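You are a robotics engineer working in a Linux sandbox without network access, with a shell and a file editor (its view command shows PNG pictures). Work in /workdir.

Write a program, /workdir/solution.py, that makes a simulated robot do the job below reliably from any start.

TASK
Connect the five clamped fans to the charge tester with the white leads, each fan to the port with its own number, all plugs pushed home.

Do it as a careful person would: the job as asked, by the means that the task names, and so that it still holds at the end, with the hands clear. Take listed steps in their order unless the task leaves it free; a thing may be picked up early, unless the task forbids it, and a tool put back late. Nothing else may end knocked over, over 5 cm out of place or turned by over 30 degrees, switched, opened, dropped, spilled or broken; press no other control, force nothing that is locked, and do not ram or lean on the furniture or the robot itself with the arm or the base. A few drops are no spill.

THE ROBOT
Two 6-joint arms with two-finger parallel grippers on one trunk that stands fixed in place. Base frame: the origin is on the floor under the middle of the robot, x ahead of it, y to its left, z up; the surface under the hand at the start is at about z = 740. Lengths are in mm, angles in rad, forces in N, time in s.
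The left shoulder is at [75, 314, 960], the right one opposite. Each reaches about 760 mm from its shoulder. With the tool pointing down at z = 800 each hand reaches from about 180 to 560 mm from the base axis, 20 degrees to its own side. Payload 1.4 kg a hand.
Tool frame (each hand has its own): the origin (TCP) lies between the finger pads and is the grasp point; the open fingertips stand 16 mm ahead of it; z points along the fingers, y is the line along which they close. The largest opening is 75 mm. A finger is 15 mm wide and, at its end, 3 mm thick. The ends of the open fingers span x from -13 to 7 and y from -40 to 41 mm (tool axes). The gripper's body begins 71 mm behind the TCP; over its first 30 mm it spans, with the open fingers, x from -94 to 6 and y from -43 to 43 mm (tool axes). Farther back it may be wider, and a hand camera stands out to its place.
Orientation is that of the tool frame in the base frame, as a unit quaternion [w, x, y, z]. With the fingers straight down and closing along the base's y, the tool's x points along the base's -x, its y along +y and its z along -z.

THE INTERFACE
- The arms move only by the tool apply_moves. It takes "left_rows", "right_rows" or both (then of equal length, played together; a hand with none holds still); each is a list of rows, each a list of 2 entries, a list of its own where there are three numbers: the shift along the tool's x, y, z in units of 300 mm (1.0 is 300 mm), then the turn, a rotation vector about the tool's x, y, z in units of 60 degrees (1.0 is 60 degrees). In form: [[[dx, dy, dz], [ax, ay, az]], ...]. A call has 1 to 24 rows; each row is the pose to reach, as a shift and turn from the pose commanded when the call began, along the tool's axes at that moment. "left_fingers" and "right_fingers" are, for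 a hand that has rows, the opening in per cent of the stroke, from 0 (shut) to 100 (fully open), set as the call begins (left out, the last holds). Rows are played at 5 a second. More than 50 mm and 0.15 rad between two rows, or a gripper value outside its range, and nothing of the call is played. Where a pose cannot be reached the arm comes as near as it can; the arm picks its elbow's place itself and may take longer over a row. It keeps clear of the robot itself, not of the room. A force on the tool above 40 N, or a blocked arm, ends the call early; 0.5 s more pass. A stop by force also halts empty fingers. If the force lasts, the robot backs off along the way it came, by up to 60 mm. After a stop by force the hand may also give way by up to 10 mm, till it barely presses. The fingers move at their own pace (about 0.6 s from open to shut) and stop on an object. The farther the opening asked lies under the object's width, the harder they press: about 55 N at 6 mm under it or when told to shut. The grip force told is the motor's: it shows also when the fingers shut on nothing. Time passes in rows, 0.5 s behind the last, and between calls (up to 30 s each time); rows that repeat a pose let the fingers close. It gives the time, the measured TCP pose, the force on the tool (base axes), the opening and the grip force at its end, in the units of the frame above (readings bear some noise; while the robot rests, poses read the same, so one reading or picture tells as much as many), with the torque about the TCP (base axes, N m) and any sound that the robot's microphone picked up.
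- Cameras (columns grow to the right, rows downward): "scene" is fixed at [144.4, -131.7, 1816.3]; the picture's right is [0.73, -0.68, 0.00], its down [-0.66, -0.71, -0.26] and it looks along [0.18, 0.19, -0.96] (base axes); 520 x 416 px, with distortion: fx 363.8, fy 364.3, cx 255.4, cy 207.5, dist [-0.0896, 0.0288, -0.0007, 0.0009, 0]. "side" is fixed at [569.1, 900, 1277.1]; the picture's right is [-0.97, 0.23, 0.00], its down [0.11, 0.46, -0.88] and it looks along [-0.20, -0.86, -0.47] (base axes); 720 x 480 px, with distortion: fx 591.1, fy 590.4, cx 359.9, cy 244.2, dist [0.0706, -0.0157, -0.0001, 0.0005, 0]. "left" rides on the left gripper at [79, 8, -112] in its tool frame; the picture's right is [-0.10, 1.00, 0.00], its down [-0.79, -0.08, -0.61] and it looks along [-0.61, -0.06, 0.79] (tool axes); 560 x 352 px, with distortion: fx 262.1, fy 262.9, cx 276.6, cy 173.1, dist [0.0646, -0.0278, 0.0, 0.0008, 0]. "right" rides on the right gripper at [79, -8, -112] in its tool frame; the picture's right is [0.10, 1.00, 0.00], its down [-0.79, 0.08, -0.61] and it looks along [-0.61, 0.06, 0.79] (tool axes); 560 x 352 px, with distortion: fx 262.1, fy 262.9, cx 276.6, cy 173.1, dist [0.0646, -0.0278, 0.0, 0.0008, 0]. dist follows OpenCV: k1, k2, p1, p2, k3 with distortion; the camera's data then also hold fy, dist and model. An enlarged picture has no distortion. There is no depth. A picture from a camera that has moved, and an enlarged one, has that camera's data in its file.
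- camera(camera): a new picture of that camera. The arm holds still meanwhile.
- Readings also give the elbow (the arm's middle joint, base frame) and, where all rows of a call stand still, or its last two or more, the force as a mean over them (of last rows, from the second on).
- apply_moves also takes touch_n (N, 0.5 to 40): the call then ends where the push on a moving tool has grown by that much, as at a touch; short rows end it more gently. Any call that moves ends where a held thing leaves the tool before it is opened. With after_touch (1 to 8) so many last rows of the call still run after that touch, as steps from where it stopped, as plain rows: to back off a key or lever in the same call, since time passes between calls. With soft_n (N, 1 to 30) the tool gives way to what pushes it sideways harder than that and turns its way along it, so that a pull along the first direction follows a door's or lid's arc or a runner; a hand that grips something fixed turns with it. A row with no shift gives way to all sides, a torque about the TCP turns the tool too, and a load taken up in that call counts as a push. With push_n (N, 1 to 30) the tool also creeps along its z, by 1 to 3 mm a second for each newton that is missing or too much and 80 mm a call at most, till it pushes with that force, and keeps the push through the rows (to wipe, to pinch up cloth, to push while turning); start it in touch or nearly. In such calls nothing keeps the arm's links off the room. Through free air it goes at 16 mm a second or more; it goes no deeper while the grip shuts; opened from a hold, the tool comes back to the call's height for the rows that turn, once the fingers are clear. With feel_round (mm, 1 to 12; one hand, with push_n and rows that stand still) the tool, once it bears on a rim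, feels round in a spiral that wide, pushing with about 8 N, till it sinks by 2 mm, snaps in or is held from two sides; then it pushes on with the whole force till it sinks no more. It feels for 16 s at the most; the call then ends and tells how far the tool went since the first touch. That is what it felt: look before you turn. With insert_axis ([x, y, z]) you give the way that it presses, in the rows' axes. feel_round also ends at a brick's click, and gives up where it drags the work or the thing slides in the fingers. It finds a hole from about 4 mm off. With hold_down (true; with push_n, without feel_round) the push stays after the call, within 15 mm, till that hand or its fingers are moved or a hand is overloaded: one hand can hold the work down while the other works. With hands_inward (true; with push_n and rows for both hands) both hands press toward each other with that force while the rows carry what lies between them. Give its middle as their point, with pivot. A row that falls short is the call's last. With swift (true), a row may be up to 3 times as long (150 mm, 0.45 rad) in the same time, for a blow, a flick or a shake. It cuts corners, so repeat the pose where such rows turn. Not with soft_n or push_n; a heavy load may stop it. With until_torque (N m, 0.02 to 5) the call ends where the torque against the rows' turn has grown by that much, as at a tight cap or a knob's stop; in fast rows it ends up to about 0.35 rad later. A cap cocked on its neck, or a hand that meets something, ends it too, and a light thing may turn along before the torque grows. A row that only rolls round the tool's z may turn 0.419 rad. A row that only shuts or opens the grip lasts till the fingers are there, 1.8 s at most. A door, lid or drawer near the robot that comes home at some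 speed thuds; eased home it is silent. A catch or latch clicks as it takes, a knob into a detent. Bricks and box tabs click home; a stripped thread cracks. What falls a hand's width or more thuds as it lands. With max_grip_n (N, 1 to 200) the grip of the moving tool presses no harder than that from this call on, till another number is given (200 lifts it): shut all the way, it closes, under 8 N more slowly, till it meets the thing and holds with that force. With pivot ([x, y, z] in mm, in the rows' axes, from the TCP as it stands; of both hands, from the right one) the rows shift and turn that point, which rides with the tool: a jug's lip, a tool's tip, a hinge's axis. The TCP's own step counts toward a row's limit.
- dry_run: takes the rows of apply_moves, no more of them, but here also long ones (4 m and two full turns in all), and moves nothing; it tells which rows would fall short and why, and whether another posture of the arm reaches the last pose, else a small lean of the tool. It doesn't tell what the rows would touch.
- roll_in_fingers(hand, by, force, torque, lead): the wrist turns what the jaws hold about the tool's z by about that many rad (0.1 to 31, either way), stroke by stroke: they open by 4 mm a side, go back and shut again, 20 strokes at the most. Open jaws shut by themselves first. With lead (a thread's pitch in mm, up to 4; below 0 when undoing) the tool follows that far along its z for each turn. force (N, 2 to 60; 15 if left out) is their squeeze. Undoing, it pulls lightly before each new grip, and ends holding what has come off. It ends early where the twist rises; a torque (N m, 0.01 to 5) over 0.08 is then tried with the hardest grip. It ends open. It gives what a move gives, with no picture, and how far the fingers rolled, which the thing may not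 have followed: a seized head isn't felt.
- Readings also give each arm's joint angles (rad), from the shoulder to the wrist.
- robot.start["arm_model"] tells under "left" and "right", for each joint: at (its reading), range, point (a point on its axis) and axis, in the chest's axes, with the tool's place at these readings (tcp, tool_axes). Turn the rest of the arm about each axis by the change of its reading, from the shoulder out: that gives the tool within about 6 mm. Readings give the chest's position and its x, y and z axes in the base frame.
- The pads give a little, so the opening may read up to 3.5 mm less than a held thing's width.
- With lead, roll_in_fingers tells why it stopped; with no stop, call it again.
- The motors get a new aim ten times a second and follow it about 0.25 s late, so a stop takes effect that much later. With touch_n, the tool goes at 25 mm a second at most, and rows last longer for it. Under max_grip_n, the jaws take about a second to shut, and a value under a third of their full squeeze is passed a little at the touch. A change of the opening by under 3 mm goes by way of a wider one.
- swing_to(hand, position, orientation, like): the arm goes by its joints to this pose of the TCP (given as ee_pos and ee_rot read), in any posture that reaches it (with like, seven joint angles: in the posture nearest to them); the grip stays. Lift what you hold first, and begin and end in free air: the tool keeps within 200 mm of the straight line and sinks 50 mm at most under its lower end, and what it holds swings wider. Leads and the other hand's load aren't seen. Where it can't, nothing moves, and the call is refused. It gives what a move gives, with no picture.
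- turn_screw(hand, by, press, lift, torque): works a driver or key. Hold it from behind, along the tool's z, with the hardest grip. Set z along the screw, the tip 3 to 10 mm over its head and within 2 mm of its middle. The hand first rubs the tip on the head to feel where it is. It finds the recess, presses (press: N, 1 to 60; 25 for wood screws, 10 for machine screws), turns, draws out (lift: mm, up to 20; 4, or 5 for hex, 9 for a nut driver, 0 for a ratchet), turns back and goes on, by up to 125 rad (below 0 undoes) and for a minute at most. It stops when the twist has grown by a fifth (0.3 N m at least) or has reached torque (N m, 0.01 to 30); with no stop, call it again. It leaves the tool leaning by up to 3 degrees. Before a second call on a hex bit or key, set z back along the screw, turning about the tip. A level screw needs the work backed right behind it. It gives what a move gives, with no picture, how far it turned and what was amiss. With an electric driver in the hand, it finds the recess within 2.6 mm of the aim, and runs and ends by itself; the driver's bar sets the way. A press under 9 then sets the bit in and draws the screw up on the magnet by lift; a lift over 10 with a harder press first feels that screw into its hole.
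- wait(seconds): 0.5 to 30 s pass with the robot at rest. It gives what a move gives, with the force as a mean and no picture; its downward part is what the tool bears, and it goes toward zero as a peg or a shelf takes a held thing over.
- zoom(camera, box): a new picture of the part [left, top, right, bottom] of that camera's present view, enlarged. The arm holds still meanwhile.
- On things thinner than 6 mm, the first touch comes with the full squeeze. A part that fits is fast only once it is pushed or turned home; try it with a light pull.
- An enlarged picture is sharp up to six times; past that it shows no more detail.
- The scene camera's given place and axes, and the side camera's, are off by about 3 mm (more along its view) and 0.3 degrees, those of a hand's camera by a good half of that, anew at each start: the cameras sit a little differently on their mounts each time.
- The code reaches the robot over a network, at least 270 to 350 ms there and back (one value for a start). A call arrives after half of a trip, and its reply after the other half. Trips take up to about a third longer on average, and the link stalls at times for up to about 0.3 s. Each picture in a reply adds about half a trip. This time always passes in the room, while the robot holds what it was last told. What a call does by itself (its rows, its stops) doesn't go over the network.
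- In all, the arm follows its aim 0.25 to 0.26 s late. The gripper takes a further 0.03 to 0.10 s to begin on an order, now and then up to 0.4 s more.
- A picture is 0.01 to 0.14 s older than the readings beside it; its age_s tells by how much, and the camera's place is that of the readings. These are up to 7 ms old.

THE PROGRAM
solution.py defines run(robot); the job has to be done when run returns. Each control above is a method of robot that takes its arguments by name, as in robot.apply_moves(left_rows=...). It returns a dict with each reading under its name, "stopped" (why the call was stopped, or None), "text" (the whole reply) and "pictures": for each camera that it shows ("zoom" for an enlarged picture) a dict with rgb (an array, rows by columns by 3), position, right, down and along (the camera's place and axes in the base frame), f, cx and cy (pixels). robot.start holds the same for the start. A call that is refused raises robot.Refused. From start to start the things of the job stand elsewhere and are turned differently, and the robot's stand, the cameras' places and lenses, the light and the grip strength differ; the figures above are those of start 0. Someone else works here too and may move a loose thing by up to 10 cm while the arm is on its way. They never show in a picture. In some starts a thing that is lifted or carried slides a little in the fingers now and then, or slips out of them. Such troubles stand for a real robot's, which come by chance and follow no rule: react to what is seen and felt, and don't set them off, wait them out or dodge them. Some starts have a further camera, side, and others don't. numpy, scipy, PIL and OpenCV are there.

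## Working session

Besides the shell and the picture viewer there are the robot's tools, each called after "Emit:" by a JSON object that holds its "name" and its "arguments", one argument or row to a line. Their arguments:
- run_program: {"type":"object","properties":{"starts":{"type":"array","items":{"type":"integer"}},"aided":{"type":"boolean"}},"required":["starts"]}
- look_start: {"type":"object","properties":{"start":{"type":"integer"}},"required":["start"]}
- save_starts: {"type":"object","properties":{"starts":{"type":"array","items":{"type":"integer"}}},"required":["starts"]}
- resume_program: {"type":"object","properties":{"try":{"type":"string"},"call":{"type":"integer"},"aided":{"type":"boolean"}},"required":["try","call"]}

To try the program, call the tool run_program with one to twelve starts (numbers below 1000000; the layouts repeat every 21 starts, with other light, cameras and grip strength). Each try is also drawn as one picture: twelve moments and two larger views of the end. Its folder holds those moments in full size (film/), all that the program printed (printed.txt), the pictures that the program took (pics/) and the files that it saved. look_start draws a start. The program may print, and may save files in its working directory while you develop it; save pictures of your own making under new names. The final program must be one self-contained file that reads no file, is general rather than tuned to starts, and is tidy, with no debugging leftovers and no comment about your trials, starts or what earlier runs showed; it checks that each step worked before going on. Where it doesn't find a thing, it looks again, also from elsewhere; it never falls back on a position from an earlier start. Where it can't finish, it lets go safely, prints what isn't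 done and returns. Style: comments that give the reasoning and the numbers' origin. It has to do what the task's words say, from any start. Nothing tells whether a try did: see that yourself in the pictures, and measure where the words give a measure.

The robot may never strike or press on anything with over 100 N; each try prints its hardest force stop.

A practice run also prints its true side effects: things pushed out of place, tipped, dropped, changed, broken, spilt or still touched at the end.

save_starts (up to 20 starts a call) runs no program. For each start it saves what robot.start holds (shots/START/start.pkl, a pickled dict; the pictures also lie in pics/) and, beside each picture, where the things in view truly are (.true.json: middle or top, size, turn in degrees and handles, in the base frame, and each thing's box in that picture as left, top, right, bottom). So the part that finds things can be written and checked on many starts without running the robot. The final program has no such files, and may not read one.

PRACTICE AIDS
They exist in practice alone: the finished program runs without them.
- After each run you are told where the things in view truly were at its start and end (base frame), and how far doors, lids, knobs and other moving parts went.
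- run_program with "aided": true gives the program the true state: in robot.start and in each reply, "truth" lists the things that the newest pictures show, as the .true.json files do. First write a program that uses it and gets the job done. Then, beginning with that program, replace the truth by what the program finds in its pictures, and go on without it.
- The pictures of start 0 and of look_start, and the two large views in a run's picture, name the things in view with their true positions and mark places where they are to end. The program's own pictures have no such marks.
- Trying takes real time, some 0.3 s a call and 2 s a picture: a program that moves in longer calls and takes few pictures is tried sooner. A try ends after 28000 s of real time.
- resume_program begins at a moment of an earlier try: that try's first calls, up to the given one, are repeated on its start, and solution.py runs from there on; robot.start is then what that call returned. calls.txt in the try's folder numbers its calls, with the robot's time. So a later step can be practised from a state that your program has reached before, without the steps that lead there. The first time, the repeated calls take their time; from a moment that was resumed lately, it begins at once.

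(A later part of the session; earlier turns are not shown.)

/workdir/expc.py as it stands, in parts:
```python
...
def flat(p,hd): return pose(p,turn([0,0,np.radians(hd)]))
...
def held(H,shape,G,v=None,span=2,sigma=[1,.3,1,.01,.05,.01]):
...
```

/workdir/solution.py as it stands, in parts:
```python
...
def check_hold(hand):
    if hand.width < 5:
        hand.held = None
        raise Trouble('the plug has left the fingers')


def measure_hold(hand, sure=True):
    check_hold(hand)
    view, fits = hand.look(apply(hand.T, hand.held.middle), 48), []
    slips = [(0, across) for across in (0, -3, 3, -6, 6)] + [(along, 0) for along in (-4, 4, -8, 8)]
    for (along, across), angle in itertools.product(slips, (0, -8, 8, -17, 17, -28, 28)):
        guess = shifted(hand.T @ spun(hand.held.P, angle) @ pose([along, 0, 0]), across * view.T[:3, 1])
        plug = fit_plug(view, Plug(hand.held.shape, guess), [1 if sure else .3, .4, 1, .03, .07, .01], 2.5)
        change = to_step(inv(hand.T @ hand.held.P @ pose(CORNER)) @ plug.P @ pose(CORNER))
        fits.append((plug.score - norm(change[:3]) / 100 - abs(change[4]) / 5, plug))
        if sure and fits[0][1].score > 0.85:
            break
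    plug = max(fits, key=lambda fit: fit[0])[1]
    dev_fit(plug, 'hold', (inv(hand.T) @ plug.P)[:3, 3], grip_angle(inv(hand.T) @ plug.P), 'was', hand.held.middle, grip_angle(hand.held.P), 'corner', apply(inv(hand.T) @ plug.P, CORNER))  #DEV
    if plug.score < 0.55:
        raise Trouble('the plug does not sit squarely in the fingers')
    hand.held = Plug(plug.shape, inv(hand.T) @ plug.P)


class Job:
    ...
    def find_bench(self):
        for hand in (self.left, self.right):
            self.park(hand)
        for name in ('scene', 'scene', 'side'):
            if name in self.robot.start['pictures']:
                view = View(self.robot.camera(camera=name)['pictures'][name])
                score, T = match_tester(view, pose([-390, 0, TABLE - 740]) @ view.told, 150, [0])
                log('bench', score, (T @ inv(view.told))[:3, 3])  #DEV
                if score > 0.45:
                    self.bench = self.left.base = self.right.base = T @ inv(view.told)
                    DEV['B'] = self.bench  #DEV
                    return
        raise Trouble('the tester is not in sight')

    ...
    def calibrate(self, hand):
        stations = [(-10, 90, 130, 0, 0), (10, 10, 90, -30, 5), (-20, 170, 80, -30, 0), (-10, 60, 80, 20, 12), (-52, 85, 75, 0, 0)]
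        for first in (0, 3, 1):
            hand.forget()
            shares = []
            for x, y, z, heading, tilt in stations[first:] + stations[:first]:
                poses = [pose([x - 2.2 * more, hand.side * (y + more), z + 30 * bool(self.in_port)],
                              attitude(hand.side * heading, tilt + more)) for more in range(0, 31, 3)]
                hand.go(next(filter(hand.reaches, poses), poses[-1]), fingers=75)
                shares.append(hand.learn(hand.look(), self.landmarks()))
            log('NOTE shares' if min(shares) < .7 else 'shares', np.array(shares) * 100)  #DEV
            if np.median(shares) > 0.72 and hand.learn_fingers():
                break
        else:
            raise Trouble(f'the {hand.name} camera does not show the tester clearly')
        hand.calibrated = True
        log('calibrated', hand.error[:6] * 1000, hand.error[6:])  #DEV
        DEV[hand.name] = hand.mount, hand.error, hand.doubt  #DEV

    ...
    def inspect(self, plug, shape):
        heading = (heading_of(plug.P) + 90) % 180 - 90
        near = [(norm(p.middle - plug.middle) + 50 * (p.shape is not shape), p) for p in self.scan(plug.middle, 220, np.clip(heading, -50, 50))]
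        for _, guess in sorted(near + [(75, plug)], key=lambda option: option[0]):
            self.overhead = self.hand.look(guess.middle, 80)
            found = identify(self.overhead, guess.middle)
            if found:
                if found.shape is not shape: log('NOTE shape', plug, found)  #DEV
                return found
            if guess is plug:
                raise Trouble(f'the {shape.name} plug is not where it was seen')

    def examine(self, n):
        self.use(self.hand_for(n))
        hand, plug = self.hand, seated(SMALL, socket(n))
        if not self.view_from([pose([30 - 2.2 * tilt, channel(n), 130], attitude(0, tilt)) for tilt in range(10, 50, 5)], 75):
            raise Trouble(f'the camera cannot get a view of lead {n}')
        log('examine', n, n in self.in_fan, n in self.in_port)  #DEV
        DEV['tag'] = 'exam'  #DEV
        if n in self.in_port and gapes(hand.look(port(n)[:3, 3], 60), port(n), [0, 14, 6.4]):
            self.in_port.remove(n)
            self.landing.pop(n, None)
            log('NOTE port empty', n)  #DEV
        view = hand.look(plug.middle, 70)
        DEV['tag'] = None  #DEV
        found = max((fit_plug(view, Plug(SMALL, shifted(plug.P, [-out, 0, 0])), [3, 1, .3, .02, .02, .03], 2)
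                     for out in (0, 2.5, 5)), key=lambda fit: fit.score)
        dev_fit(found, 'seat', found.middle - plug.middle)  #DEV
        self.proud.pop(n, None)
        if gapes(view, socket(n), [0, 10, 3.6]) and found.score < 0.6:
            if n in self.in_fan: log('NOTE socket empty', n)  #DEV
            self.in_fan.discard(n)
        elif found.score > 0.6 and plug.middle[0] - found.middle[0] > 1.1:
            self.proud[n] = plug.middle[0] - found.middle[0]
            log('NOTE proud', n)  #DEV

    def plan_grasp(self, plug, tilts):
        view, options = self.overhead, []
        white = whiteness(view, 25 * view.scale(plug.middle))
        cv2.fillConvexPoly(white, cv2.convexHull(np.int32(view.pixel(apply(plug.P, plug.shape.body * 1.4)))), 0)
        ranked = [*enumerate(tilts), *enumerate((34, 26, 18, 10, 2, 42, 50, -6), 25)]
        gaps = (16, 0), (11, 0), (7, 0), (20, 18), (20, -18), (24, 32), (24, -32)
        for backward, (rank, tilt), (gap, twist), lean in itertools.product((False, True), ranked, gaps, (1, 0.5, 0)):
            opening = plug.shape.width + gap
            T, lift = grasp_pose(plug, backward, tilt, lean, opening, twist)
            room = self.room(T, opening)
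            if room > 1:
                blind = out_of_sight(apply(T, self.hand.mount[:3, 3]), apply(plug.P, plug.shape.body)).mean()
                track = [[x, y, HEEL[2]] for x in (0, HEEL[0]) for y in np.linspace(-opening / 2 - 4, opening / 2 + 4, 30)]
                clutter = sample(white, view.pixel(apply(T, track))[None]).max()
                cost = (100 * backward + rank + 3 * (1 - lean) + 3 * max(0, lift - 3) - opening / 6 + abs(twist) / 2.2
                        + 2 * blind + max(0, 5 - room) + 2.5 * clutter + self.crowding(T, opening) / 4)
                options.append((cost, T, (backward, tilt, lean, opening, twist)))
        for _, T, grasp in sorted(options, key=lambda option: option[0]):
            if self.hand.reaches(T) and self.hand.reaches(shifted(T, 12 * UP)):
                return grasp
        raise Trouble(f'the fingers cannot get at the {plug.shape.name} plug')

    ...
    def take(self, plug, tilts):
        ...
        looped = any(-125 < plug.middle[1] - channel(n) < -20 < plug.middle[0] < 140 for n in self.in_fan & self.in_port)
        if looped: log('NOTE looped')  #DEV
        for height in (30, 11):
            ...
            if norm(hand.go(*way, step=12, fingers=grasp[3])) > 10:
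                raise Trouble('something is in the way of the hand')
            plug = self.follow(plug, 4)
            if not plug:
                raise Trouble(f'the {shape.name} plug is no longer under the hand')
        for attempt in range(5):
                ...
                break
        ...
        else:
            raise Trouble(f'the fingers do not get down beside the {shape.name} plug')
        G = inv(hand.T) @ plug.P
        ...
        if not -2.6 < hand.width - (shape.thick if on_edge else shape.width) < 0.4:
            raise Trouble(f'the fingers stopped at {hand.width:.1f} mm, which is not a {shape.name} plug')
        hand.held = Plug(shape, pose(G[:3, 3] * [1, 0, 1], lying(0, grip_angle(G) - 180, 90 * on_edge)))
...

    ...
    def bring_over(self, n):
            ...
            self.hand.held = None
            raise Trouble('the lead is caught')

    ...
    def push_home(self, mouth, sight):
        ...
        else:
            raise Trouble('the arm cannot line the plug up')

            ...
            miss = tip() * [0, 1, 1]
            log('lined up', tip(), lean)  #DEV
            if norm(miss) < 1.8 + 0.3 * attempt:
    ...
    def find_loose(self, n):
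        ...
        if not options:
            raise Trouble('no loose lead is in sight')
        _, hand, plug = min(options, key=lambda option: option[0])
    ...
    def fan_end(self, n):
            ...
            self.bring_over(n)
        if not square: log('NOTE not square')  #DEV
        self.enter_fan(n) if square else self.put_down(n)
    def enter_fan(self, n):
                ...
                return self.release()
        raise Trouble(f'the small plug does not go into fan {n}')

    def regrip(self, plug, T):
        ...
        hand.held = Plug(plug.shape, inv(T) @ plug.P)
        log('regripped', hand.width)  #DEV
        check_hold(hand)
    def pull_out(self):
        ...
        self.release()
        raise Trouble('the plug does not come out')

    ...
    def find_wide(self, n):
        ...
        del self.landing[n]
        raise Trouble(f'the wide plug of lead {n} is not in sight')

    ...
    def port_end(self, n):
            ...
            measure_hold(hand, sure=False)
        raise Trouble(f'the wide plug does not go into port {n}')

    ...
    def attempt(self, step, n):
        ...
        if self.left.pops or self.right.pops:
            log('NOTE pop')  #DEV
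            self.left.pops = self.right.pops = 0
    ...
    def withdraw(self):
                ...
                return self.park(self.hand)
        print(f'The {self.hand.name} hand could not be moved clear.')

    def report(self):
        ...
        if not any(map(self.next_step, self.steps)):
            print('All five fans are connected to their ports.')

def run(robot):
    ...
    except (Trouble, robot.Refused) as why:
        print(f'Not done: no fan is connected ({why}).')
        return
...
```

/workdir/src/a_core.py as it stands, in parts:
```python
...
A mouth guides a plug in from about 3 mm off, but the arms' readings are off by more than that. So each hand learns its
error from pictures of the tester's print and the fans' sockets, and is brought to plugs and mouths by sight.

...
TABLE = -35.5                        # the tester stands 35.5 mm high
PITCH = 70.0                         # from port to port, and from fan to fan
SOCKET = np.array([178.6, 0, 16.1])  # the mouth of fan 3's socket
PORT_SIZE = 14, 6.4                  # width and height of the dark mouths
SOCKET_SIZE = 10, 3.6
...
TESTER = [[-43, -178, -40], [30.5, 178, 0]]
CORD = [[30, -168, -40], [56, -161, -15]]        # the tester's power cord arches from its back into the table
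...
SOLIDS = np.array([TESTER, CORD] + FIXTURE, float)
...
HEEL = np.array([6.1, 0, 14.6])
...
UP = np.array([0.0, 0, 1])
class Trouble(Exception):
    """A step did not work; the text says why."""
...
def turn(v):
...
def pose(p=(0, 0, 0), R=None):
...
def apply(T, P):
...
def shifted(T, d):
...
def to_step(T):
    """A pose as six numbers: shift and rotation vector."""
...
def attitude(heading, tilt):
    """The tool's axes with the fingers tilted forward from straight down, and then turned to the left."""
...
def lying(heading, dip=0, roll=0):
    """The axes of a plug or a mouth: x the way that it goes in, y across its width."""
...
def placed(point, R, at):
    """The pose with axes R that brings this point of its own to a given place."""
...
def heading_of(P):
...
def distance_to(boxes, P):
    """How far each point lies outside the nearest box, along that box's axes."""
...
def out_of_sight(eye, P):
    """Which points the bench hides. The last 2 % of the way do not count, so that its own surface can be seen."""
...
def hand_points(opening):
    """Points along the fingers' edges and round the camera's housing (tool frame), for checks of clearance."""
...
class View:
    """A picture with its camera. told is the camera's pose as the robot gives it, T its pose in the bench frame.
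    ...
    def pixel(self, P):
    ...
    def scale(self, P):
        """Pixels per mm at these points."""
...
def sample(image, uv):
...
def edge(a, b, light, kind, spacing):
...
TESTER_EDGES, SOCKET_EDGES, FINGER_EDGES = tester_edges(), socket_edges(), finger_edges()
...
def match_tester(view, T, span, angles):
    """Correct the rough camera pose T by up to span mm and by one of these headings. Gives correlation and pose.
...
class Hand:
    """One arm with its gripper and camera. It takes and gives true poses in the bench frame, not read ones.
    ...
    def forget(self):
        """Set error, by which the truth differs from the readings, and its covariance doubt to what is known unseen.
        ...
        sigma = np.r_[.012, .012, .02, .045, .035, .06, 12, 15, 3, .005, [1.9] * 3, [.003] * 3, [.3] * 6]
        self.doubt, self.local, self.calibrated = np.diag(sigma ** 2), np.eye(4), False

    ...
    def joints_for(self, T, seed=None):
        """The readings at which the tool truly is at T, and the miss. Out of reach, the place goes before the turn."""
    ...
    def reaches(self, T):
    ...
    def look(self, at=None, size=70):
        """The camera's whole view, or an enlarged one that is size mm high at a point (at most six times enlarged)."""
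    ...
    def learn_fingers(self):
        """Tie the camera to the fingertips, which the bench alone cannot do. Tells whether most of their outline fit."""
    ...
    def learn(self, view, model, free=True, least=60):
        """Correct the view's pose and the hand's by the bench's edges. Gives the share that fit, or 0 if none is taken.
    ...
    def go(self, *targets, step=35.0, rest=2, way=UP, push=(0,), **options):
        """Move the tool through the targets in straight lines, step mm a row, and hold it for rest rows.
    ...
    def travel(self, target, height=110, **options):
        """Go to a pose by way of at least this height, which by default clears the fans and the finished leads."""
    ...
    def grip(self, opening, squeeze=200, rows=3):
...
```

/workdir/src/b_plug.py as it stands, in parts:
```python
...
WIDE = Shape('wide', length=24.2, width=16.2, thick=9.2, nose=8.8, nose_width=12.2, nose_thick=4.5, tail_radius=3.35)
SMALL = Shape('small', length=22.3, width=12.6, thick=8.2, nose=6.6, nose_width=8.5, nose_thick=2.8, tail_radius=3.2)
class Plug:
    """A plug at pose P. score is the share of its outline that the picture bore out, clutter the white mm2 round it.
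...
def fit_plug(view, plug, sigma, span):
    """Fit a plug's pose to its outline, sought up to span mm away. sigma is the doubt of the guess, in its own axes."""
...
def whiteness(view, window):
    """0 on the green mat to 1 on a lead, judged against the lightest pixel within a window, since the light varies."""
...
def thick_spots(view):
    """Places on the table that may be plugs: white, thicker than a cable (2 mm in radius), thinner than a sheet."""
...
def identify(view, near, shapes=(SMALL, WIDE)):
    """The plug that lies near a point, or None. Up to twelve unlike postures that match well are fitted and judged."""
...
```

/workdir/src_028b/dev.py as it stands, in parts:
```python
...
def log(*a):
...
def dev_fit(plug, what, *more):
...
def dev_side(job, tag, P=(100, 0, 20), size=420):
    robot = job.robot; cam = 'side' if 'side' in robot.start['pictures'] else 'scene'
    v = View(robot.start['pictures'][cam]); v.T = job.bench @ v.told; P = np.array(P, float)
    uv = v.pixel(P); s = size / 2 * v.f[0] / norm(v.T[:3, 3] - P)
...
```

```bash
cd /workdir && cat > src/c_job.py <<'E'


def gapes(view, mouth, size):
    """Whether a port or socket is empty: its middle is then about as dark as anything round it."""
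    size = [0, *size]
    patch = np.array([[0, y, z] for y in np.linspace(-.3, .3, 7) for z in (-.1, 0, .1)]) * size
    shifts = np.array([[0, y, z] for y in np.arange(-1.5, 2, .5) for z in np.arange(-1.5, 2, .5)])
    inner = sample(view.gray, view.pixel(apply(mouth, patch + shifts[:, None]))).mean(1).min()
    face = np.array([[0, y, z] for y in np.linspace(-1.8, 1.8, 60) for z in np.linspace(-1.5, 1.5, 30)]) * size
    dark, light = np.percentile(sample(view.gray, view.pixel(apply(mouth, face))[None]), [3, 70])
    log('gapes', inner / light, dark / light)  #DEV
    return inner < min(0.6 * light, dark + 0.3 * (light - dark))


# ------------------------------------------------------------------------------------------------ places on the bench

# The course of a finished lead's slack, from its fan to its port, with y counted from their line.
LOOP = np.array([[170, 0, 16], [147, 0, 16], [120, -10, 8], [90, -45, 0], [55, -82, 0], [25, -65, 35], [5, -30, 62],
                 [0, 0, 45]])
# Where the left hand looks for leads, nearest first (mirrored for the right). The views cover its half of the table.
SEARCH = [(100, 190), (110, 370), (-20, 320), (220, 320), (100, 20), (-80, 130), (0, 470), (210, 470), (330, 300)]
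# A lead is 370 mm long with its plugs. Held at HANG it just clears the bench, at CARRY also slack that arches upward.
HANG, CARRY = 375, 480


def channel(n):
    """The y of fan n and port n."""
    return PITCH * (3 - n)


def socket(n):
    return pose(SOCKET + [0, channel(n), 0])


def port(n):
    return pose([0, channel(n), 0], lying(0, 90))


def seated(shape, mouth):
    """A plug that is home: the front of its body then lies 1.2 mm behind the mouth's rim."""
    return Plug(shape, mouth @ pose([1.2 - shape.length / 2, 0, 0]))


def at_cord(plug):
    """Whether a lead ends so close to the arch of the power cord, on the gap's side, that it may run through it."""
    arch = np.mean(CORD, axis=0)[:2]
    return any(norm(end[:2] - arch) < 67 and end[1] > arch[1] - 20 for end in plug.ends)


# ------------------------------------------------------------------------------------------------- a plug in the hand

PAD = np.array([1.8, 0, 11.8])      # where a plug's body is held (tool frame): near the tips, as it is only 9 mm high
CORNER = np.array([-10.0, 0, 2.5])  # in a light grip a plug swivels about this upper rear corner of its body
HINGE = np.array([-2.0, 0, 3.5])    # with that corner here (tool frame), the wide plug stays on the pads as it swivels


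def grip_angle(G):
    """How far a plug at pose G in the tool frame points along the fingers: 0 is square to them, 90 in line."""
    return np.degrees(np.arctan2(G[2, 0], -G[0, 0]))


def spun(G, angle):
    """A held plug's pose after it has swivelled by this angle."""
    return G @ pose(CORNER, turn([0, np.radians(angle), 0])) @ pose(-CORNER)


def grasp_pose(plug, backward, tilt, lean, opening, twist=0):
    """The tool's pose for taking a plug, and by how much it had to be raised to keep the open fingers off the table.

    The plug points away from the camera, or toward it if backward. lean is the share of the plug's roll that the hand
    follows, and twist turns the hand against the plug, which the fingers then bring into line as they shut.
    """
    along, across = plug.P[:3, 0], min(plug.P[:3, 1], plug.P[:3, 2], key=lambda axis: abs(axis[2]))
    if (np.cross(along, across)[2] < 0) != backward:
        across = -across
    heading, roll = np.degrees([np.arctan2(-across[0], across[1]), np.arcsin(across[2])])
    R = lying(heading + twist, 0, lean * roll) @ attitude(0, tilt)
    T = placed(PAD, R, apply(plug.P, [-2, 0, 0]))
    level = T[2, 3]
    if plug.shape is WIDE and not backward:
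        T = placed(HINGE, R, apply(plug.P, CORNER * [1, 0, 0]) + CORNER[2] * np.cross(along, across))
    floor = plug.lowest if plug.lowest < TABLE + 8 else TABLE + 3  # a plug that lies on the table shows its height
    lift = max(0, floor + 0.5 - apply(T, hand_points(opening))[:, 2].min())
    return shifted(T, lift * UP), T[2, 3] + lift - level


def fan_tilts(hand, n):
    """The tilts at which this hand can push a plug into fan n, best first.

    Under 22 degrees the slanted fingers come too near the fan, and over 49 the camera too near the tester.
    """
    plug = seated(SMALL, socket(n))
    return [tilt for tilt in (34, 38, 30, 42, 26, 46, 22, 49)
            if hand.reaches(grasp_pose(plug, False, tilt - 2, 0, 12)[0])]


def least_tilt(hand, n):
    """The least tilt that this hand can have over port n."""
    return next((tilt for tilt in range(-20, 20, 2) if hand.reaches(pose([0, channel(n), 40], attitude(0, tilt)))), 20)


def tool_for(hand, mouth, depth):
    """The tool's pose that has the held plug in line with a mouth and its tip so deep in it."""
    return mouth @ pose([depth, 0, 0] - hand.held.shape.tip) @ inv(hand.held.P)


def shove(peak):
    """Newtons row by row: up, a second at the peak, and down again, as a call that ends pushing counts as blocked."""
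    return [*range(7, peak, 2), *[peak] * 5, *range(peak, 5, -3), 5]


def check_hold(hand):
    if hand.width < 5:  # the thinnest side of a plug, less what the pads give
        hand.held = None
        raise Trouble('the plug has left the fingers')


def measure_hold(hand, sure=True):
    """See how the plug sits in the fingers. It may have slid along the pads or swivelled, so many guesses are tried."""
    check_hold(hand)
    view, fits = hand.look(apply(hand.T, hand.held.middle), 48), []
    slips = [(0, across) for across in (0, -3, 3, -6, 6)] + [(along, 0) for along in (-4, 4, -8, 8)]
    for (along, across), angle in itertools.product(slips, (0, -8, 8, -17, 17, -28, 28)):
        guess = shifted(hand.T @ spun(hand.held.P, angle) @ pose([along, 0, 0]), across * view.T[:3, 1])
        plug = fit_plug(view, Plug(hand.held.shape, guess), [1 if sure else .3, .4, 1, .03, .07, .01], 2.5)
        change = to_step(inv(hand.T @ hand.held.P @ pose(CORNER)) @ plug.P @ pose(CORNER))
        fits.append((plug.score - norm(change[:3]) / 100 - abs(change[4]) / 5, plug))  # small changes are likelier
        if sure and fits[0][1].score > 0.85:
            break
    plug = max(fits, key=lambda fit: fit[0])[1]
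    dev_fit(plug, 'hold', (inv(hand.T) @ plug.P)[:3, 3], grip_angle(inv(hand.T) @ plug.P), 'was', hand.held.middle, grip_angle(hand.held.P), 'corner', apply(inv(hand.T) @ plug.P, CORNER))  #DEV
    if plug.score < 0.55:
        raise Trouble('the plug does not sit squarely in the fingers')
    hand.held = Plug(plug.shape, inv(hand.T) @ plug.P)


def release(hand):
    """Let go and rise. The joints are eased first, so that the arm does not spring against the plug."""
    hand.held = None
    hand.go(hand.T, rest=3)
    hand.grip(max(hand.width + 4, 28))
    hand.go(shifted(hand.T, 60 * UP), step=20)


def pull_out(hand):
    """Draw the held plug from its mouth, a newton more each time, since it comes with a jerk at about 7 N."""
    T, out = hand.T, -(hand.T @ hand.held.P)[:3, 0]
    for pull in range(1, 16):
        pops = hand.pops
        hand.go(shifted(T, 12 * out), step=4, way=out, push=[pull] * 3 + [min(pull, 5)])
        hand.pops = pops  # this pop is meant
        log('pull', pull, hand.T[:3, 3] - T[:3, 3])  #DEV
        check_hold(hand)
        if (hand.T[:3, 3] - T[:3, 3]) @ out > 11:
            return
    release(hand)
    raise Trouble('the plug does not come out')


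# ----------------------------------------------------------------------------------------------------------- the job

MOST_STEPS = 16  # for one lead, which takes two when all goes well


class Job:
    def __init__(self, robot):
        self.robot, self.left, self.right = robot, Hand(robot, 'left'), Hand(robot, 'right')
        self.hand = None                               # the hand at work; the other one is parked
        self.base = np.eye(4)                          # the robot's base in the bench frame
        self.in_fan, self.in_port = set(), set()       # numbers of the fans and ports that hold a plug
        self.proud = {}                                # mm by which a fan's plug was seen to stand out
        self.unchecked = set()                         # leads that are due for a look
        self.landing = {}                              # where the free end of a lead was laid
        self.bystanders = []                           # plugs of other loose leads, as last seen
        self.awkward = []                              # places where a loose plug has been tried for already
        self.overhead = None                           # the last close view of the plug that is to be taken
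        self.steps = {n: [] for n in (5, 4, 3, 2, 1)}  # what has been done for each lead
        self.reasons = {}                              # why a lead's last step failed

    # The hands and the bench

    def hand_for(self, n):
        """The hand on that fan's side, unless only the other one reaches it."""
        near, far = (self.right, self.left) if n > 3 else (self.left, self.right)
        return near if fan_tilts(near, n) or not fan_tilts(far, n) else far

    def park(self, hand):
        """High and off to the side, out of the way of the other arm and of the scene camera's view."""
        hand.travel(self.base @ pose([300, hand.side * 430, 980], attitude(0, 10)), fingers=75)

    def find_bench(self):
        """Find the tester with a fixed camera, within 150 mm of the middle of the table that both arms reach."""
        for hand in (self.left, self.right):
            self.park(hand)
        for name in ('scene', 'scene', 'side'):
            if name in self.robot.start['pictures']:
                view = View(self.robot.camera(camera=name)['pictures'][name])
                score, T = match_tester(view, pose([-390, 0, TABLE - 740]) @ view.told, 150, [0])
                log('bench', score, (T @ inv(view.told))[:3, 3])  #DEV
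                if score > 0.45:
                    self.base = self.left.base = self.right.base = T @ inv(view.told)
                    DEV['B'] = self.base  #DEV
                    return
        raise Trouble('the tester is not in sight')

    def use(self, hand):
        if self.hand not in (None, hand):
            self.park(self.hand)
        self.hand = hand
        if not hand.calibrated:
            self.calibrate(hand)

    def calibrate(self, hand):
        """Learn the hand's error from five views of the tester, unlike enough to tell the joints' offsets apart."""
        stations = [(-10, 90, 130, 0, 0), (10, 10, 90, -30, 5), (-20, 170, 80, -30, 0), (-10, 60, 80, 20, 12),
                    (-52, 85, 75, 0, 0)]
        above = 30 * bool(self.in_port)  # clear of plugs that stand in the ports
        for first in (0, 3, 1):  # a wrong first fit spoils the rest, so a new round begins from elsewhere
            hand.forget()
            shares = []
            for x, y, z, heading, tilt in stations[first:] + stations[:first]:
                poses = [pose([x - 2.2 * more, hand.side * (y + more), z + above],
                              attitude(hand.side * heading, tilt + more)) for more in range(0, 31, 3)]
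                hand.go(next(filter(hand.reaches, poses), poses[-1]), fingers=75)
                shares.append(hand.learn(hand.look(), self.landmarks()))
            log('NOTE shares' if min(shares) < .7 else 'shares', np.array(shares) * 100)  #DEV
            if np.median(shares) > 0.72 and hand.learn_fingers():
                hand.calibrated = True
                log('calibrated', hand.error[:6] * 1000, hand.error[6:])  #DEV
                DEV[hand.name] = hand.mount, hand.error, hand.doubt  #DEV
                return
        raise Trouble(f'the {hand.name} camera does not show the tester clearly')

    def landmarks(self):
        """The tester's edges, and those of the sockets that are still empty."""
        empty = [all(abs(y - channel(n)) > 10 for n in self.in_fan) for y in SOCKET_EDGES[:, 1]]
        return np.vstack([TESTER_EDGES, SOCKET_EDGES[empty]])

    def room(self, T, opening):
        """The hand's clearance from the bench, the robot's own stand and the plugs that stand in the ports."""
        stand = apply(self.base, [[-500, -700, 0], [176, 700, 895]])
        standing = [[[-6, channel(n) - 9, 0], [6, channel(n) + 9, 60]] for n in self.in_port]
        return distance_to(np.array([*SOLIDS, stand, *standing]), apply(T, hand_points(opening))).min()

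    def crowding(self, T, opening):
        """By how much the hand comes nearer than 25 mm to the slack of a finished lead, which may be nudged."""
        points = apply(T, hand_points(opening))[:, None]
        gaps = [norm(points - LOOP - [0, channel(n), 0], axis=2).min() for n in self.in_fan & self.in_port]
        return 25 - min(gaps + [25])

    # Looking

    def view_from(self, poses, opening):
        """Take a picture from the first of these poses that is clear and within reach, or give None."""
        hand = self.hand
        for T in poses:
            if self.room(T, opening) > 25 and hand.reaches(T):
                hand.travel(T, fingers=opening)
                view = hand.look()
                if not hand.learn(view, self.landmarks()):  # away from the bench, its last correction does not hold
                    hand.local = np.eye(4)
                    view.T = hand.T @ view.lens
                return view
        return None

    def scan(self, point, distance=280, heading=0):
        """The loose plugs round a point of the table, seen from as steeply above as the arm can."""
        # The line of sight is 20 degrees off the fingers' direction, where they do not block it.
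        sight = self.hand.mount[:3, 3] * [1, 0, 1] + distance * np.array([-.342, 0, .94])
        angles = dict.fromkeys(itertools.product((heading, heading / 2, 0), range(-10, 70, 5)))
        poses = [placed(sight, attitude(*pair), [point[0], point[1], TABLE])
                 for pair in sorted(angles, key=lambda pair: pair[1] - 0.5 * abs(pair[0]))]
        view, plugs = self.view_from([shifted(T, max(0, 45 - T[2, 3]) * UP) for T in poses], 30), []
        home = [seated(SMALL, socket(n)) for n in self.in_fan] + [seated(WIDE, port(n)) for n in self.in_port]
        for spot in thick_spots(view) if view else []:
            x, y, _ = apply(inv(self.base), spot)
            known = any(norm(view.pixel(spot) - view.pixel(p.middle)) < 17 * view.scale(p.middle) for p in home + plugs)
            if x > 180 and abs(y) < 600 and not known:  # on the robot's own table
                plug = identify(view, spot)
                if not (plug and plug.score > 0.92 and abs(plug.P[2, 1]) < 0.3):
                    # A bend of cable can pass for a plug at this size. If it is near enough, look closer.
                    plug = identify(self.hand.look(spot, 80), spot) if norm(spot[:2] - point[:2]) < 250 else None
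                plugs += [plug] if plug else []
        log('scan', point, plugs)  #DEV
        return plugs

    def inspect(self, plug, shape):
        """Go over a plug that was seen from afar, and see how it lies now."""
        heading = np.clip((heading_of(plug.P) + 90) % 180 - 90, -50, 50)
        guesses = [(norm(p.middle - plug.middle) + 50 * (p.shape is not shape), p)
                   for p in self.scan(plug.middle, 220, heading)]
        for away, guess in sorted(guesses, key=lambda pair: pair[0]) + [(0, plug)]:
            if away <= 75:
                self.overhead = self.hand.look(guess.middle, 80)
                found = identify(self.overhead, guess.middle)
                if found:
                    if found.shape is not shape: log('NOTE shape', plug, found)  #DEV
                    return found
        raise Trouble(f'the {shape.name} plug is not where it was seen')

    def follow(self, plug, span):
        """Measure a plug again on the way down to it, within span mm. Gives None if it is not there."""
        hand = self.hand
        if out_of_sight(apply(hand.T, hand.mount[:3, 3]), apply(plug.P, plug.shape.body)).mean() > 0.3:
            hand.learn(hand.look(), self.landmarks(), free=False)  # the tester hides it, so steer by the tester
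            return plug
        view, sigma = hand.look(plug.middle, 60), [2, 2, 2, .05, .03, .05]
        found = fit_plug(view, plug, sigma, 3)
        if found.score < 0.85:
            guesses = [shifted(plug.P, view.T[:3, :2] @ [np.cos(a), np.sin(a)] * span)
                       for a in np.radians(range(0, 360, 60))]
            guesses += [plug.P @ pose(R=lying(0, dip, roll)) for dip, roll in ((-15, 0), (15, 0), (0, -30), (0, 30))]
            found = max([found] + [fit_plug(view, Plug(plug.shape, P), sigma, 3) for P in guesses],
                        key=lambda fit: fit.score - norm(to_step(inv(plug.P) @ fit.P)[3:]) / 5)
        if found.score < 0.65:
            found = identify(view, plug.middle, [plug.shape]) or found
        dev_fit(found, 'follow')  #DEV
        return found if found.score > 0.55 else None

    def examine(self, n):
        """Look at both ends of a lead. A tug on the cable can draw the small plug part of the way out in silence."""
        self.use(self.hand_for(n))
        hand, home = self.hand, seated(SMALL, socket(n))
        poses = [pose([30 - 2.2 * tilt, channel(n), 130], attitude(0, tilt)) for tilt in range(10, 50, 5)]
        if not self.view_from(poses, 75):
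            raise Trouble(f'the camera cannot get a view of lead {n}')
        log('examine', n, n in self.in_fan, n in self.in_port)  #DEV
        DEV['tag'] = 'exam'  #DEV
        if n in self.in_port and gapes(hand.look(port(n)[:3, 3], 60), port(n), PORT_SIZE):
            self.in_port.remove(n)
            self.landing.pop(n, None)
            log('NOTE port empty', n)  #DEV
        view = hand.look(home.middle, 70)
        DEV['tag'] = None  #DEV
        found = max((fit_plug(view, Plug(SMALL, shifted(home.P, [-out, 0, 0])), [3, 1, .3, .02, .02, .03], 2)
                     for out in (0, 2.5, 5)), key=lambda fit: fit.score)
        dev_fit(found, 'seat', found.middle - home.middle)  #DEV
        self.proud.pop(n, None)
        if gapes(view, socket(n), SOCKET_SIZE) and found.score < 0.6:
            if n in self.in_fan: log('NOTE socket empty', n)  #DEV
            self.in_fan.discard(n)
        elif found.score > 0.6 and home.middle[0] - found.middle[0] > 1.1:  # the fit is good to 0.3 mm
            self.proud[n] = home.middle[0] - found.middle[0]
            log('NOTE proud', n)  #DEV

    def find_loose(self, n):
        """Choose the plug by which a loose lead is taken for fan n, and make the hand for it the one at work."""
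        zone, options = self.landing.get(n, np.array([105, channel(n) + 25]))[:2], []

        def effort(plug):
            """What it would take to use this plug, counted in mm of way; laying a lead down once more is about 300."""
            away = min(norm(end[:2] - zone) for end in plug.ends)
            in_the_way = away < 75  # such a lead has to go before anything can be laid there
            beyond = not in_the_way and self.hand.side * plug.middle[1] < -30
            failures = sum(norm(plug.middle - middle) < 20 for middle in self.awkward)
            hemmed_in = np.clip(6 * (plug.clutter - 60), 0, 330) + 1000 * max(0, 0.9 - plug.score)
            wrong_end = (plug.shape is WIDE) * (700 if at_cord(plug) else 300)
            return away - 350 * in_the_way + 900 * beyond + 330 * failures + hemmed_in + wrong_end

        left_over = any(p.shape is SMALL and p.middle[1] < channel(5) for p in self.bystanders)
        right_first = self.hand_for(n) is self.right if n in self.landing else n > 3 or (n == 3 and left_over)
        hands = (self.right, self.left) if right_first else (self.left, self.right)
        for hand, looks in itertools.product(hands, range(len(SEARCH) + 1)):
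            if not looks:
                self.use(hand)
                self.bystanders = []
            spot = np.multiply(SEARCH[looks - 1], [1, hand.side]) if looks else zone
            plugs = self.scan(spot) if hand.side * spot[1] > -80 else []
            self.bystanders += plugs
            options += [(effort(plug), hand, plug) for plug in plugs]
            if looks and any(option[0] < min(350 + 50 * looks, 800) for option in options):  # ever less choosy
                break
        if not options:
            raise Trouble('no loose lead is in sight')
        _, hand, plug = min(options, key=lambda option: option[0])
        self.use(self.hand_for(n) if norm(plug.middle[:2] - zone) < 75 else hand)
        return plug

    def find_wide(self, n):
        """Find the wide plug of the lead that is in fan n: it lies near where it was laid, and is no other lead's."""
        def doubt(plug, plugs):
            away = norm(plug.middle - self.landing[n])
            unmoved = any(norm(plug.middle - other.middle) < 12 and plug.P[:3, 0] @ other.P[:3, 0] > 0.97
                          for other in self.bystanders)
            paired = any(other.shape is SMALL and norm(plug.middle - other.ends[1]) < 20 for other in plugs)
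            owned = any(norm(plug.middle - self.landing[m]) < away
                        for m in (self.in_fan - self.in_port) & set(self.landing))
            return away + 100 * sum((unmoved, paired, owned, plug.shape is SMALL))

        for offset, distance in (([0, 0, 0], 260), ([-50, 40, 0], 280), ([40, -60, 0], 280)):
            plugs = self.scan(self.landing[n] + offset, distance)
            doubts = [doubt(plug, plugs) for plug in plugs]
            if plugs and min(doubts) < 125:
                plug = self.inspect(plugs[np.argmin(doubts)], WIDE)
                if plug.shape is WIDE:
                    return plug
        del self.landing[n]
        raise Trouble(f'the wide plug of lead {n} is not in sight')

    # Taking hold

    def plan_grasp(self, plug, tilts):
        """The best arguments of grasp_pose for a plug on the table, with one of these tilts (best first) if possible.

        Costs are counted in places down that list. Any other grasp is far dearer, since it only serves to move the lead.
        """
        hand, view, options = self.hand, self.overhead, []
        white = whiteness(view, 25 * view.scale(plug.middle))
        cv2.fillConvexPoly(white, cv2.convexHull(np.int32(view.pixel(apply(plug.P, plug.shape.body * 1.4)))), 0)
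        ranked = [*enumerate(tilts), *enumerate((34, 26, 18, 10, 2, 42, 50, -6), 25)]
        gaps = (16, 0), (11, 0), (7, 0), (20, 18), (20, -18), (24, 32), (24, -32)  # spare opening, and twist
        for backward, (rank, tilt), (gap, twist), lean in itertools.product((False, True), ranked, gaps, (1, 0.5, 0)):
            opening = plug.shape.width + gap
            T, lift = grasp_pose(plug, backward, tilt, lean, opening, twist)
            room = self.room(T, opening)
            if room > 1:
                blind = out_of_sight(apply(T, hand.mount[:3, 3]), apply(plug.P, plug.shape.body)).mean()
                swept = [[x, y * (opening / 2 + 4), HEEL[2]] for x in (0, HEEL[0]) for y in np.linspace(-1, 1, 30)]
                cable_between = sample(white, view.pixel(apply(T, swept))[None]).max()
                cost = (100 * backward + rank + 3 * (1 - lean) + 3 * max(0, lift - 3) - opening / 6 + abs(twist) / 2.2
                        + 2 * blind + max(0, 5 - room) + 2.5 * cable_between + self.crowding(T, opening) / 4)
                options.append((cost, T, (backward, tilt, lean, opening, twist)))
        least, best = np.inf, None
        for cost, T, grasp in sorted(options, key=lambda option: option[0]):
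            if cost < least and hand.reaches(T):
                q, miss = hand.joints_for(shifted(T, 12 * UP))
                cost += 25 * max(0, 0.85 - q[2])  # a nearly straight arm is placed less exactly
                if miss < 1 and cost < least:
                    least, best = cost, grasp
        if not best:
            raise Trouble(f'the fingers cannot get at the {plug.shape.name} plug')
        return best

    def take(self, plug, tilts):
        """Grip a plug on the table. Tells whether it is held as a mouth needs it: by its sides, pointing ahead."""
        hand, shape, bias = self.hand, plug.shape, np.zeros(3)
        # Under the slack of a finished lead the fingers come in from the right, so as not to press that down.
        looped = -20 < plug.middle[0] < 140 and any(-125 < plug.middle[1] - channel(n) < -20
                                                    for n in self.in_fan & self.in_port)
        if looped: log('NOTE looped')  #DEV
        for height in (30, 11):  # the second height just keeps the tips over the plug
            grasp = self.plan_grasp(plug, tilts)
            log('take', plug, grasp)  #DEV
            T, opening = shifted(grasp_pose(plug, *grasp)[0], height * UP), grasp[3]
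            way = [shifted(T, [0, -35, 0])] + [T] * (height < 30) if looped else [T]
            if height == 30 or norm(to_step(inv(hand.T) @ T)[3:]) > 0.2:
                hand.travel(shifted(way[0], max(0, 45 - T[2, 3]) * UP), height=50, fingers=opening, rest=1)
            short = hand.go(*way, step=12, fingers=opening)
            if norm([*short[:2], min(short[2], 0)]) > 10:  # more than friction accounts for
                raise Trouble('something is in the way of the hand')
            plug = self.follow(plug, 4)
            if not plug:
                raise Trouble(f'the {shape.name} plug is no longer under the hand')
        # Sticking joints ignore small corrections, so each one comes down afresh, aimed off by half the last miss.
        for attempt in range(5):
            T = shifted(grasp_pose(plug, *grasp)[0], -bias)
            hand.go(shifted(T, np.clip(hand.T[2, 3] - T[2, 3] + 5 * bool(attempt), 7, 14) * UP), T, step=6)
            plug = self.follow(plug, 3) or plug
            miss = apply(hand.T, PAD) - apply(grasp_pose(plug, *grasp)[0], PAD)
            along = miss @ plug.P[:3, 0]
            log('miss', along, miss)  #DEV
            if abs(along) < 1.8 + 0.4 * attempt and abs(miss[2]) < 1.4 + 0.6 * attempt and norm(miss) < 6:
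                break
            bias = np.clip(bias + 0.5 * miss, -4, 4)
        else:
            raise Trouble(f'the fingers do not get down beside the {shape.name} plug')
        G = inv(hand.T) @ plug.P
        hand.grip(0)
        log('gripped', hand.width)  #DEV
        on_edge = hand.width < shape.thick + 0.4
        if not -2.6 < hand.width - (shape.thick if on_edge else shape.width) < 0.4:  # the pads give by 1 to 2 mm
            raise Trouble(f'the fingers stopped at {hand.width:.1f} mm, which is not a {shape.name} plug')
        # The jaws have centred the plug and laid it flat against their pads.
        hand.held = Plug(shape, pose(G[:3, 3] * [1, 0, 1], lying(0, grip_angle(G) - 180, 90 * on_edge)))
        return not grasp[0] and not on_edge

    def regrip(self, plug, T):
        """Grip a plug that sits in its mouth, with the tool at T."""
        hand = self.hand
        hand.travel(shifted(T, [-15, 0, 40]), fingers=plug.shape.width + 14)
        hand.learn(hand.look(), self.landmarks(), least=20)
        hand.go(shifted(T, 20 * UP), T, step=8)
        hand.grip(0)
        hand.held = Plug(plug.shape, inv(T) @ plug.P)
        log('regripped', hand.width)  #DEV
        check_hold(hand)

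    def regrip_at_fan(self, n):
        self.use(self.hand_for(n))
        plug = seated(SMALL, shifted(socket(n), [-self.proud.pop(n, 0), 0, 0]))
        tilts = fan_tilts(self.hand, n) or [49]
        self.regrip(plug, grasp_pose(plug, False, tilts[0], 0, 26)[0])

    # Carrying

    def hoist(self):
        """Lift the held lead till it hangs free, turning the hand level so that the cable drops past the camera.

        If the hand falls behind, the lead is caught: it is lowered again, and the answer is False.
        """
        hand, low = self.hand, self.hand.T
        x = max(low[0, 3], self.base[0, 3] + 430)  # nearer than this, the level arm would meet the robot's trunk
        stages = (130, 50), (200, 63), (260, 75), (320, 86), (HANG, 88), (425, 88), (CARRY, 88)
        for T in [shifted(low, 70 * UP)] + [pose([x, low[1, 3], z], attitude(0, tilt)) for z, tilt in stages]:
            short = hand.go(T, step=25)
            check_hold(hand)
            # 15 mm is a pull of 2 N. On the way up it may be 6 N, which draws a lead from under a finished one.
            if short[2] > (55 if self.in_port and 130 < T[2, 3] < HANG else 15):
                log('SNAG', T[2, 3], short)  #DEV
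                hand.go(shifted(low, 40 * UP), step=20)
                return False
        return True

    def bay(self, n):
        """The y at which a lead is laid for fan n. A hand that only fetches it for the other goes as far as it can."""
        hand, y = self.hand, channel(n)
        if hand is not self.hand_for(n):
            while abs(y) < 300 and not hand.reaches(placed(PAD, attitude(0, 30), [105, y, TABLE + 5])):
                y += 10 * hand.side
        return y

    def lay(self, n):
        """Lower the hanging lead into the gap, so that it folds back into its U with the wide plug on the left."""
        hand, G = self.hand, self.hand.held.P
        repeats = self.steps[n].count(self.lay_again)  # laid the same way again, it would fall the same way again
        x, y = np.array([135, self.bay(n)]) + [(0, 0), (10, 14), (-6, -12), (14, -4)][repeats % 4]
        under = y + 55 * (hand.held.shape is SMALL)
        # A plug that is held by its faces is rolled by 0.9 rad toward lying flat.
        roll = turn(0.9 * hand.side * np.sign(G[0, 0]) * abs(G[1, 2]) * G[:3, 0])
        high, middle, low = (attitude(0, tilt) @ roll for tilt in (88, 83, 53))
        top = next((z for z in range(CARRY, HANG, -15) if hand.reaches(pose([x, under, z], high))), HANG + 5)
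        across = [x, hand.T[1, 3], CARRY], [x, under, top], [x, under, HANG]
        hand.go(*[pose(point, high) for point in across], step=30, rest=6)  # the rest lets its swing die down
        check_hold(hand)
        hand.go(pose([x, under, 275], middle), pose([x - 23, y + 25, 170], low), step=18, rest=0)
        self.landing[n] = np.array([x - 34, under - 4, TABLE])  # the free end hangs that far behind the fingers

    def bring_over(self, n):
        low = self.hand.T
        if self.hoist():
            self.lay(n)
        elif n == 5 and self.hand.held.shape is SMALL:
            # With no lead finished yet, it is the power cord that holds it, and that is beside fan 5 anyway.
            self.landing[n] = np.mean(CORD, axis=0)
        else:
            self.hand.go(shifted(low, 3 * UP), step=12)
            self.hand.held = None
            raise Trouble('the lead is caught')

    def resting_pose(self, spot):
        """A pose of the tool from which the held plug settles flat on this spot, pointing ahead if possible."""
        hand, options = self.hand, []
        rolls = 0, 40, -40, 55, -55, 125, -125, 140, -140, 180
        for heading, dip, roll in itertools.product(range(-90, 91, 15), (0, 15, 30, 50, 70, 85, -15), rolls):
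            plug = Plug(hand.held.shape, pose([*spot, 0], lying(heading, dip, roll)))
            T = shifted(plug.P, (TABLE + 2 - plug.lowest) * UP) @ inv(hand.held.P)
            lift = max(0, TABLE + 2 - apply(T, hand_points(28))[:, 2].min())
            if lift < 8 and T[2, 2] < -0.6 and self.room(T, 28) > 5:
                cost = (abs(heading) + abs(dip) + 3 * lift + abs((roll + 90) % 180 - 90) / 2
                        + 40 * abs(T[2, 1] - hand.T[2, 1]) + 4 * self.crowding(T, 28))
                options.append((cost, shifted(T, lift * UP)))
        return next((T for _, T in sorted(options, key=lambda option: option[0]) if hand.reaches(T)), None)

    def put_down(self, n):
        """Lay the held plug in the middle of the gap, where it can be taken again with a better grip."""
        hand, y = self.hand, self.bay(n) + 47 * (self.hand.held.shape is WIDE)
        x = (105, 120, 95)[len(self.steps[n]) // 2 % 3]
        for spot in [(x, y)] + [(105, y + hand.side * 20 * k) for k in range(8)]:
            T = self.resting_pose(spot)
            if T is not None:
                # Keep low while the other end is in its fan, or the cable would pull on that.
                hand.travel(T, height=60 if n in self.in_fan else 110, step=18, max_grip_n=200)
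                self.landing[n] = np.array([*spot, TABLE])
                self.awkward = [middle for middle in self.awkward if norm(middle[:2] - spot) > 80]
                break
        release(hand)

    # Plugging in

    def push_home(self, mouth, sight):
        """Line the held plug up by a picture sight mm high, and push it in. Tells whether it snapped, else backs off."""
        hand, shape = self.hand, self.hand.held.shape
        way, bias = mouth[:3, 0], np.zeros(3)
        for slant in (0, 2, 4, 6, 8):  # a few degrees are taken up by the plug's swivel in the fingers
            aim = mouth @ pose(R=lying(0, -slant))
            if all(hand.reaches(tool_for(hand, aim, depth)) for depth in (-3, shape.nose)):
                break
        else:
            raise Trouble('the arm cannot line the plug up')

        def tip():
            return apply(inv(mouth) @ hand.T @ hand.held.P, shape.tip)

        for attempt in range(4):
            hand.go(*[shifted(tool_for(hand, aim, depth), -bias) for depth in (-10, -2.5)], step=4)
            hand.learn(hand.look(mouth[:3, 3], sight), self.landmarks(), free=False, least=20)
            miss = tip() * [0, 1, 1]
            log('lined up', tip(), slant)  #DEV
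            if norm(miss) < 1.8 + 0.3 * attempt:
                break
            bias += 0.4 * mouth[:3, :3] @ miss
        hand.go(shifted(tool_for(hand, aim, 1.5), -bias), step=2, way=way, push=[1])
        # The first light pushes let the mouth guide the tip. A plug snaps in at 9 to 14 N. The wide one may do so 2 mm
        # short of home, so it gets one harder push after that.
        enough = None
        for push in [[3], [4, 6], *map(shove, (9, 13, 16, 19, 22))]:
            force = max(push)
            centring = mouth[:3, 1:3] @ np.clip(tip()[1:], -4, 4) * (0.4 / force if force < 9 else 0)  # 0.4 N per mm
            with suppress(Stopped):
                hand.go(tool_for(hand, aim, max(tip()[0] + 2, 5)), step=2, way=way - centring, push=push)
            log('push', force, tip())  #DEV
            if 'snap' in hand.heard:
                enough = min(max(13, force) + 3 * (shape is WIDE), 22)
            if force == enough:
                return True
            check_hold(hand)
            beside, on_rim = norm(tip()[1:]) > 5 or tip()[0] > shape.nose + 7, force >= 9 and tip()[0] < 1.8
            if (beside or on_rim) and not enough:
                break
        hand.go(hand.T, rest=3)
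        hand.go(shifted(hand.T, -16 * way), step=4)
        return False

    def enter_fan(self, n):
        """Push the held small plug into fan n and let go. After a miss, aim a little differently."""
        hand, near = self.hand, tool_for(self.hand, socket(n), -25)
        hand.go(shifted(near, [0, 10, 40]), shifted(near, 20 * UP), step=18)
        hand.learn(hand.look(), self.landmarks(), least=30)
        for offset in ([0, 0, 0.2], [0, 0, 0.8], [0, 1.2, 0], [0, -1.2, 0], [0, 0, -1.2]):
            mouth = shifted(socket(n), offset)
            hand.go(tool_for(hand, mouth, -60), step=12)  # from here the plug is seen against the dark mat
            measure_hold(hand)
            hand.go(tool_for(hand, mouth, -14), step=12)
            if self.push_home(mouth, 110):
                self.in_fan.add(n)
                release(hand)
                return
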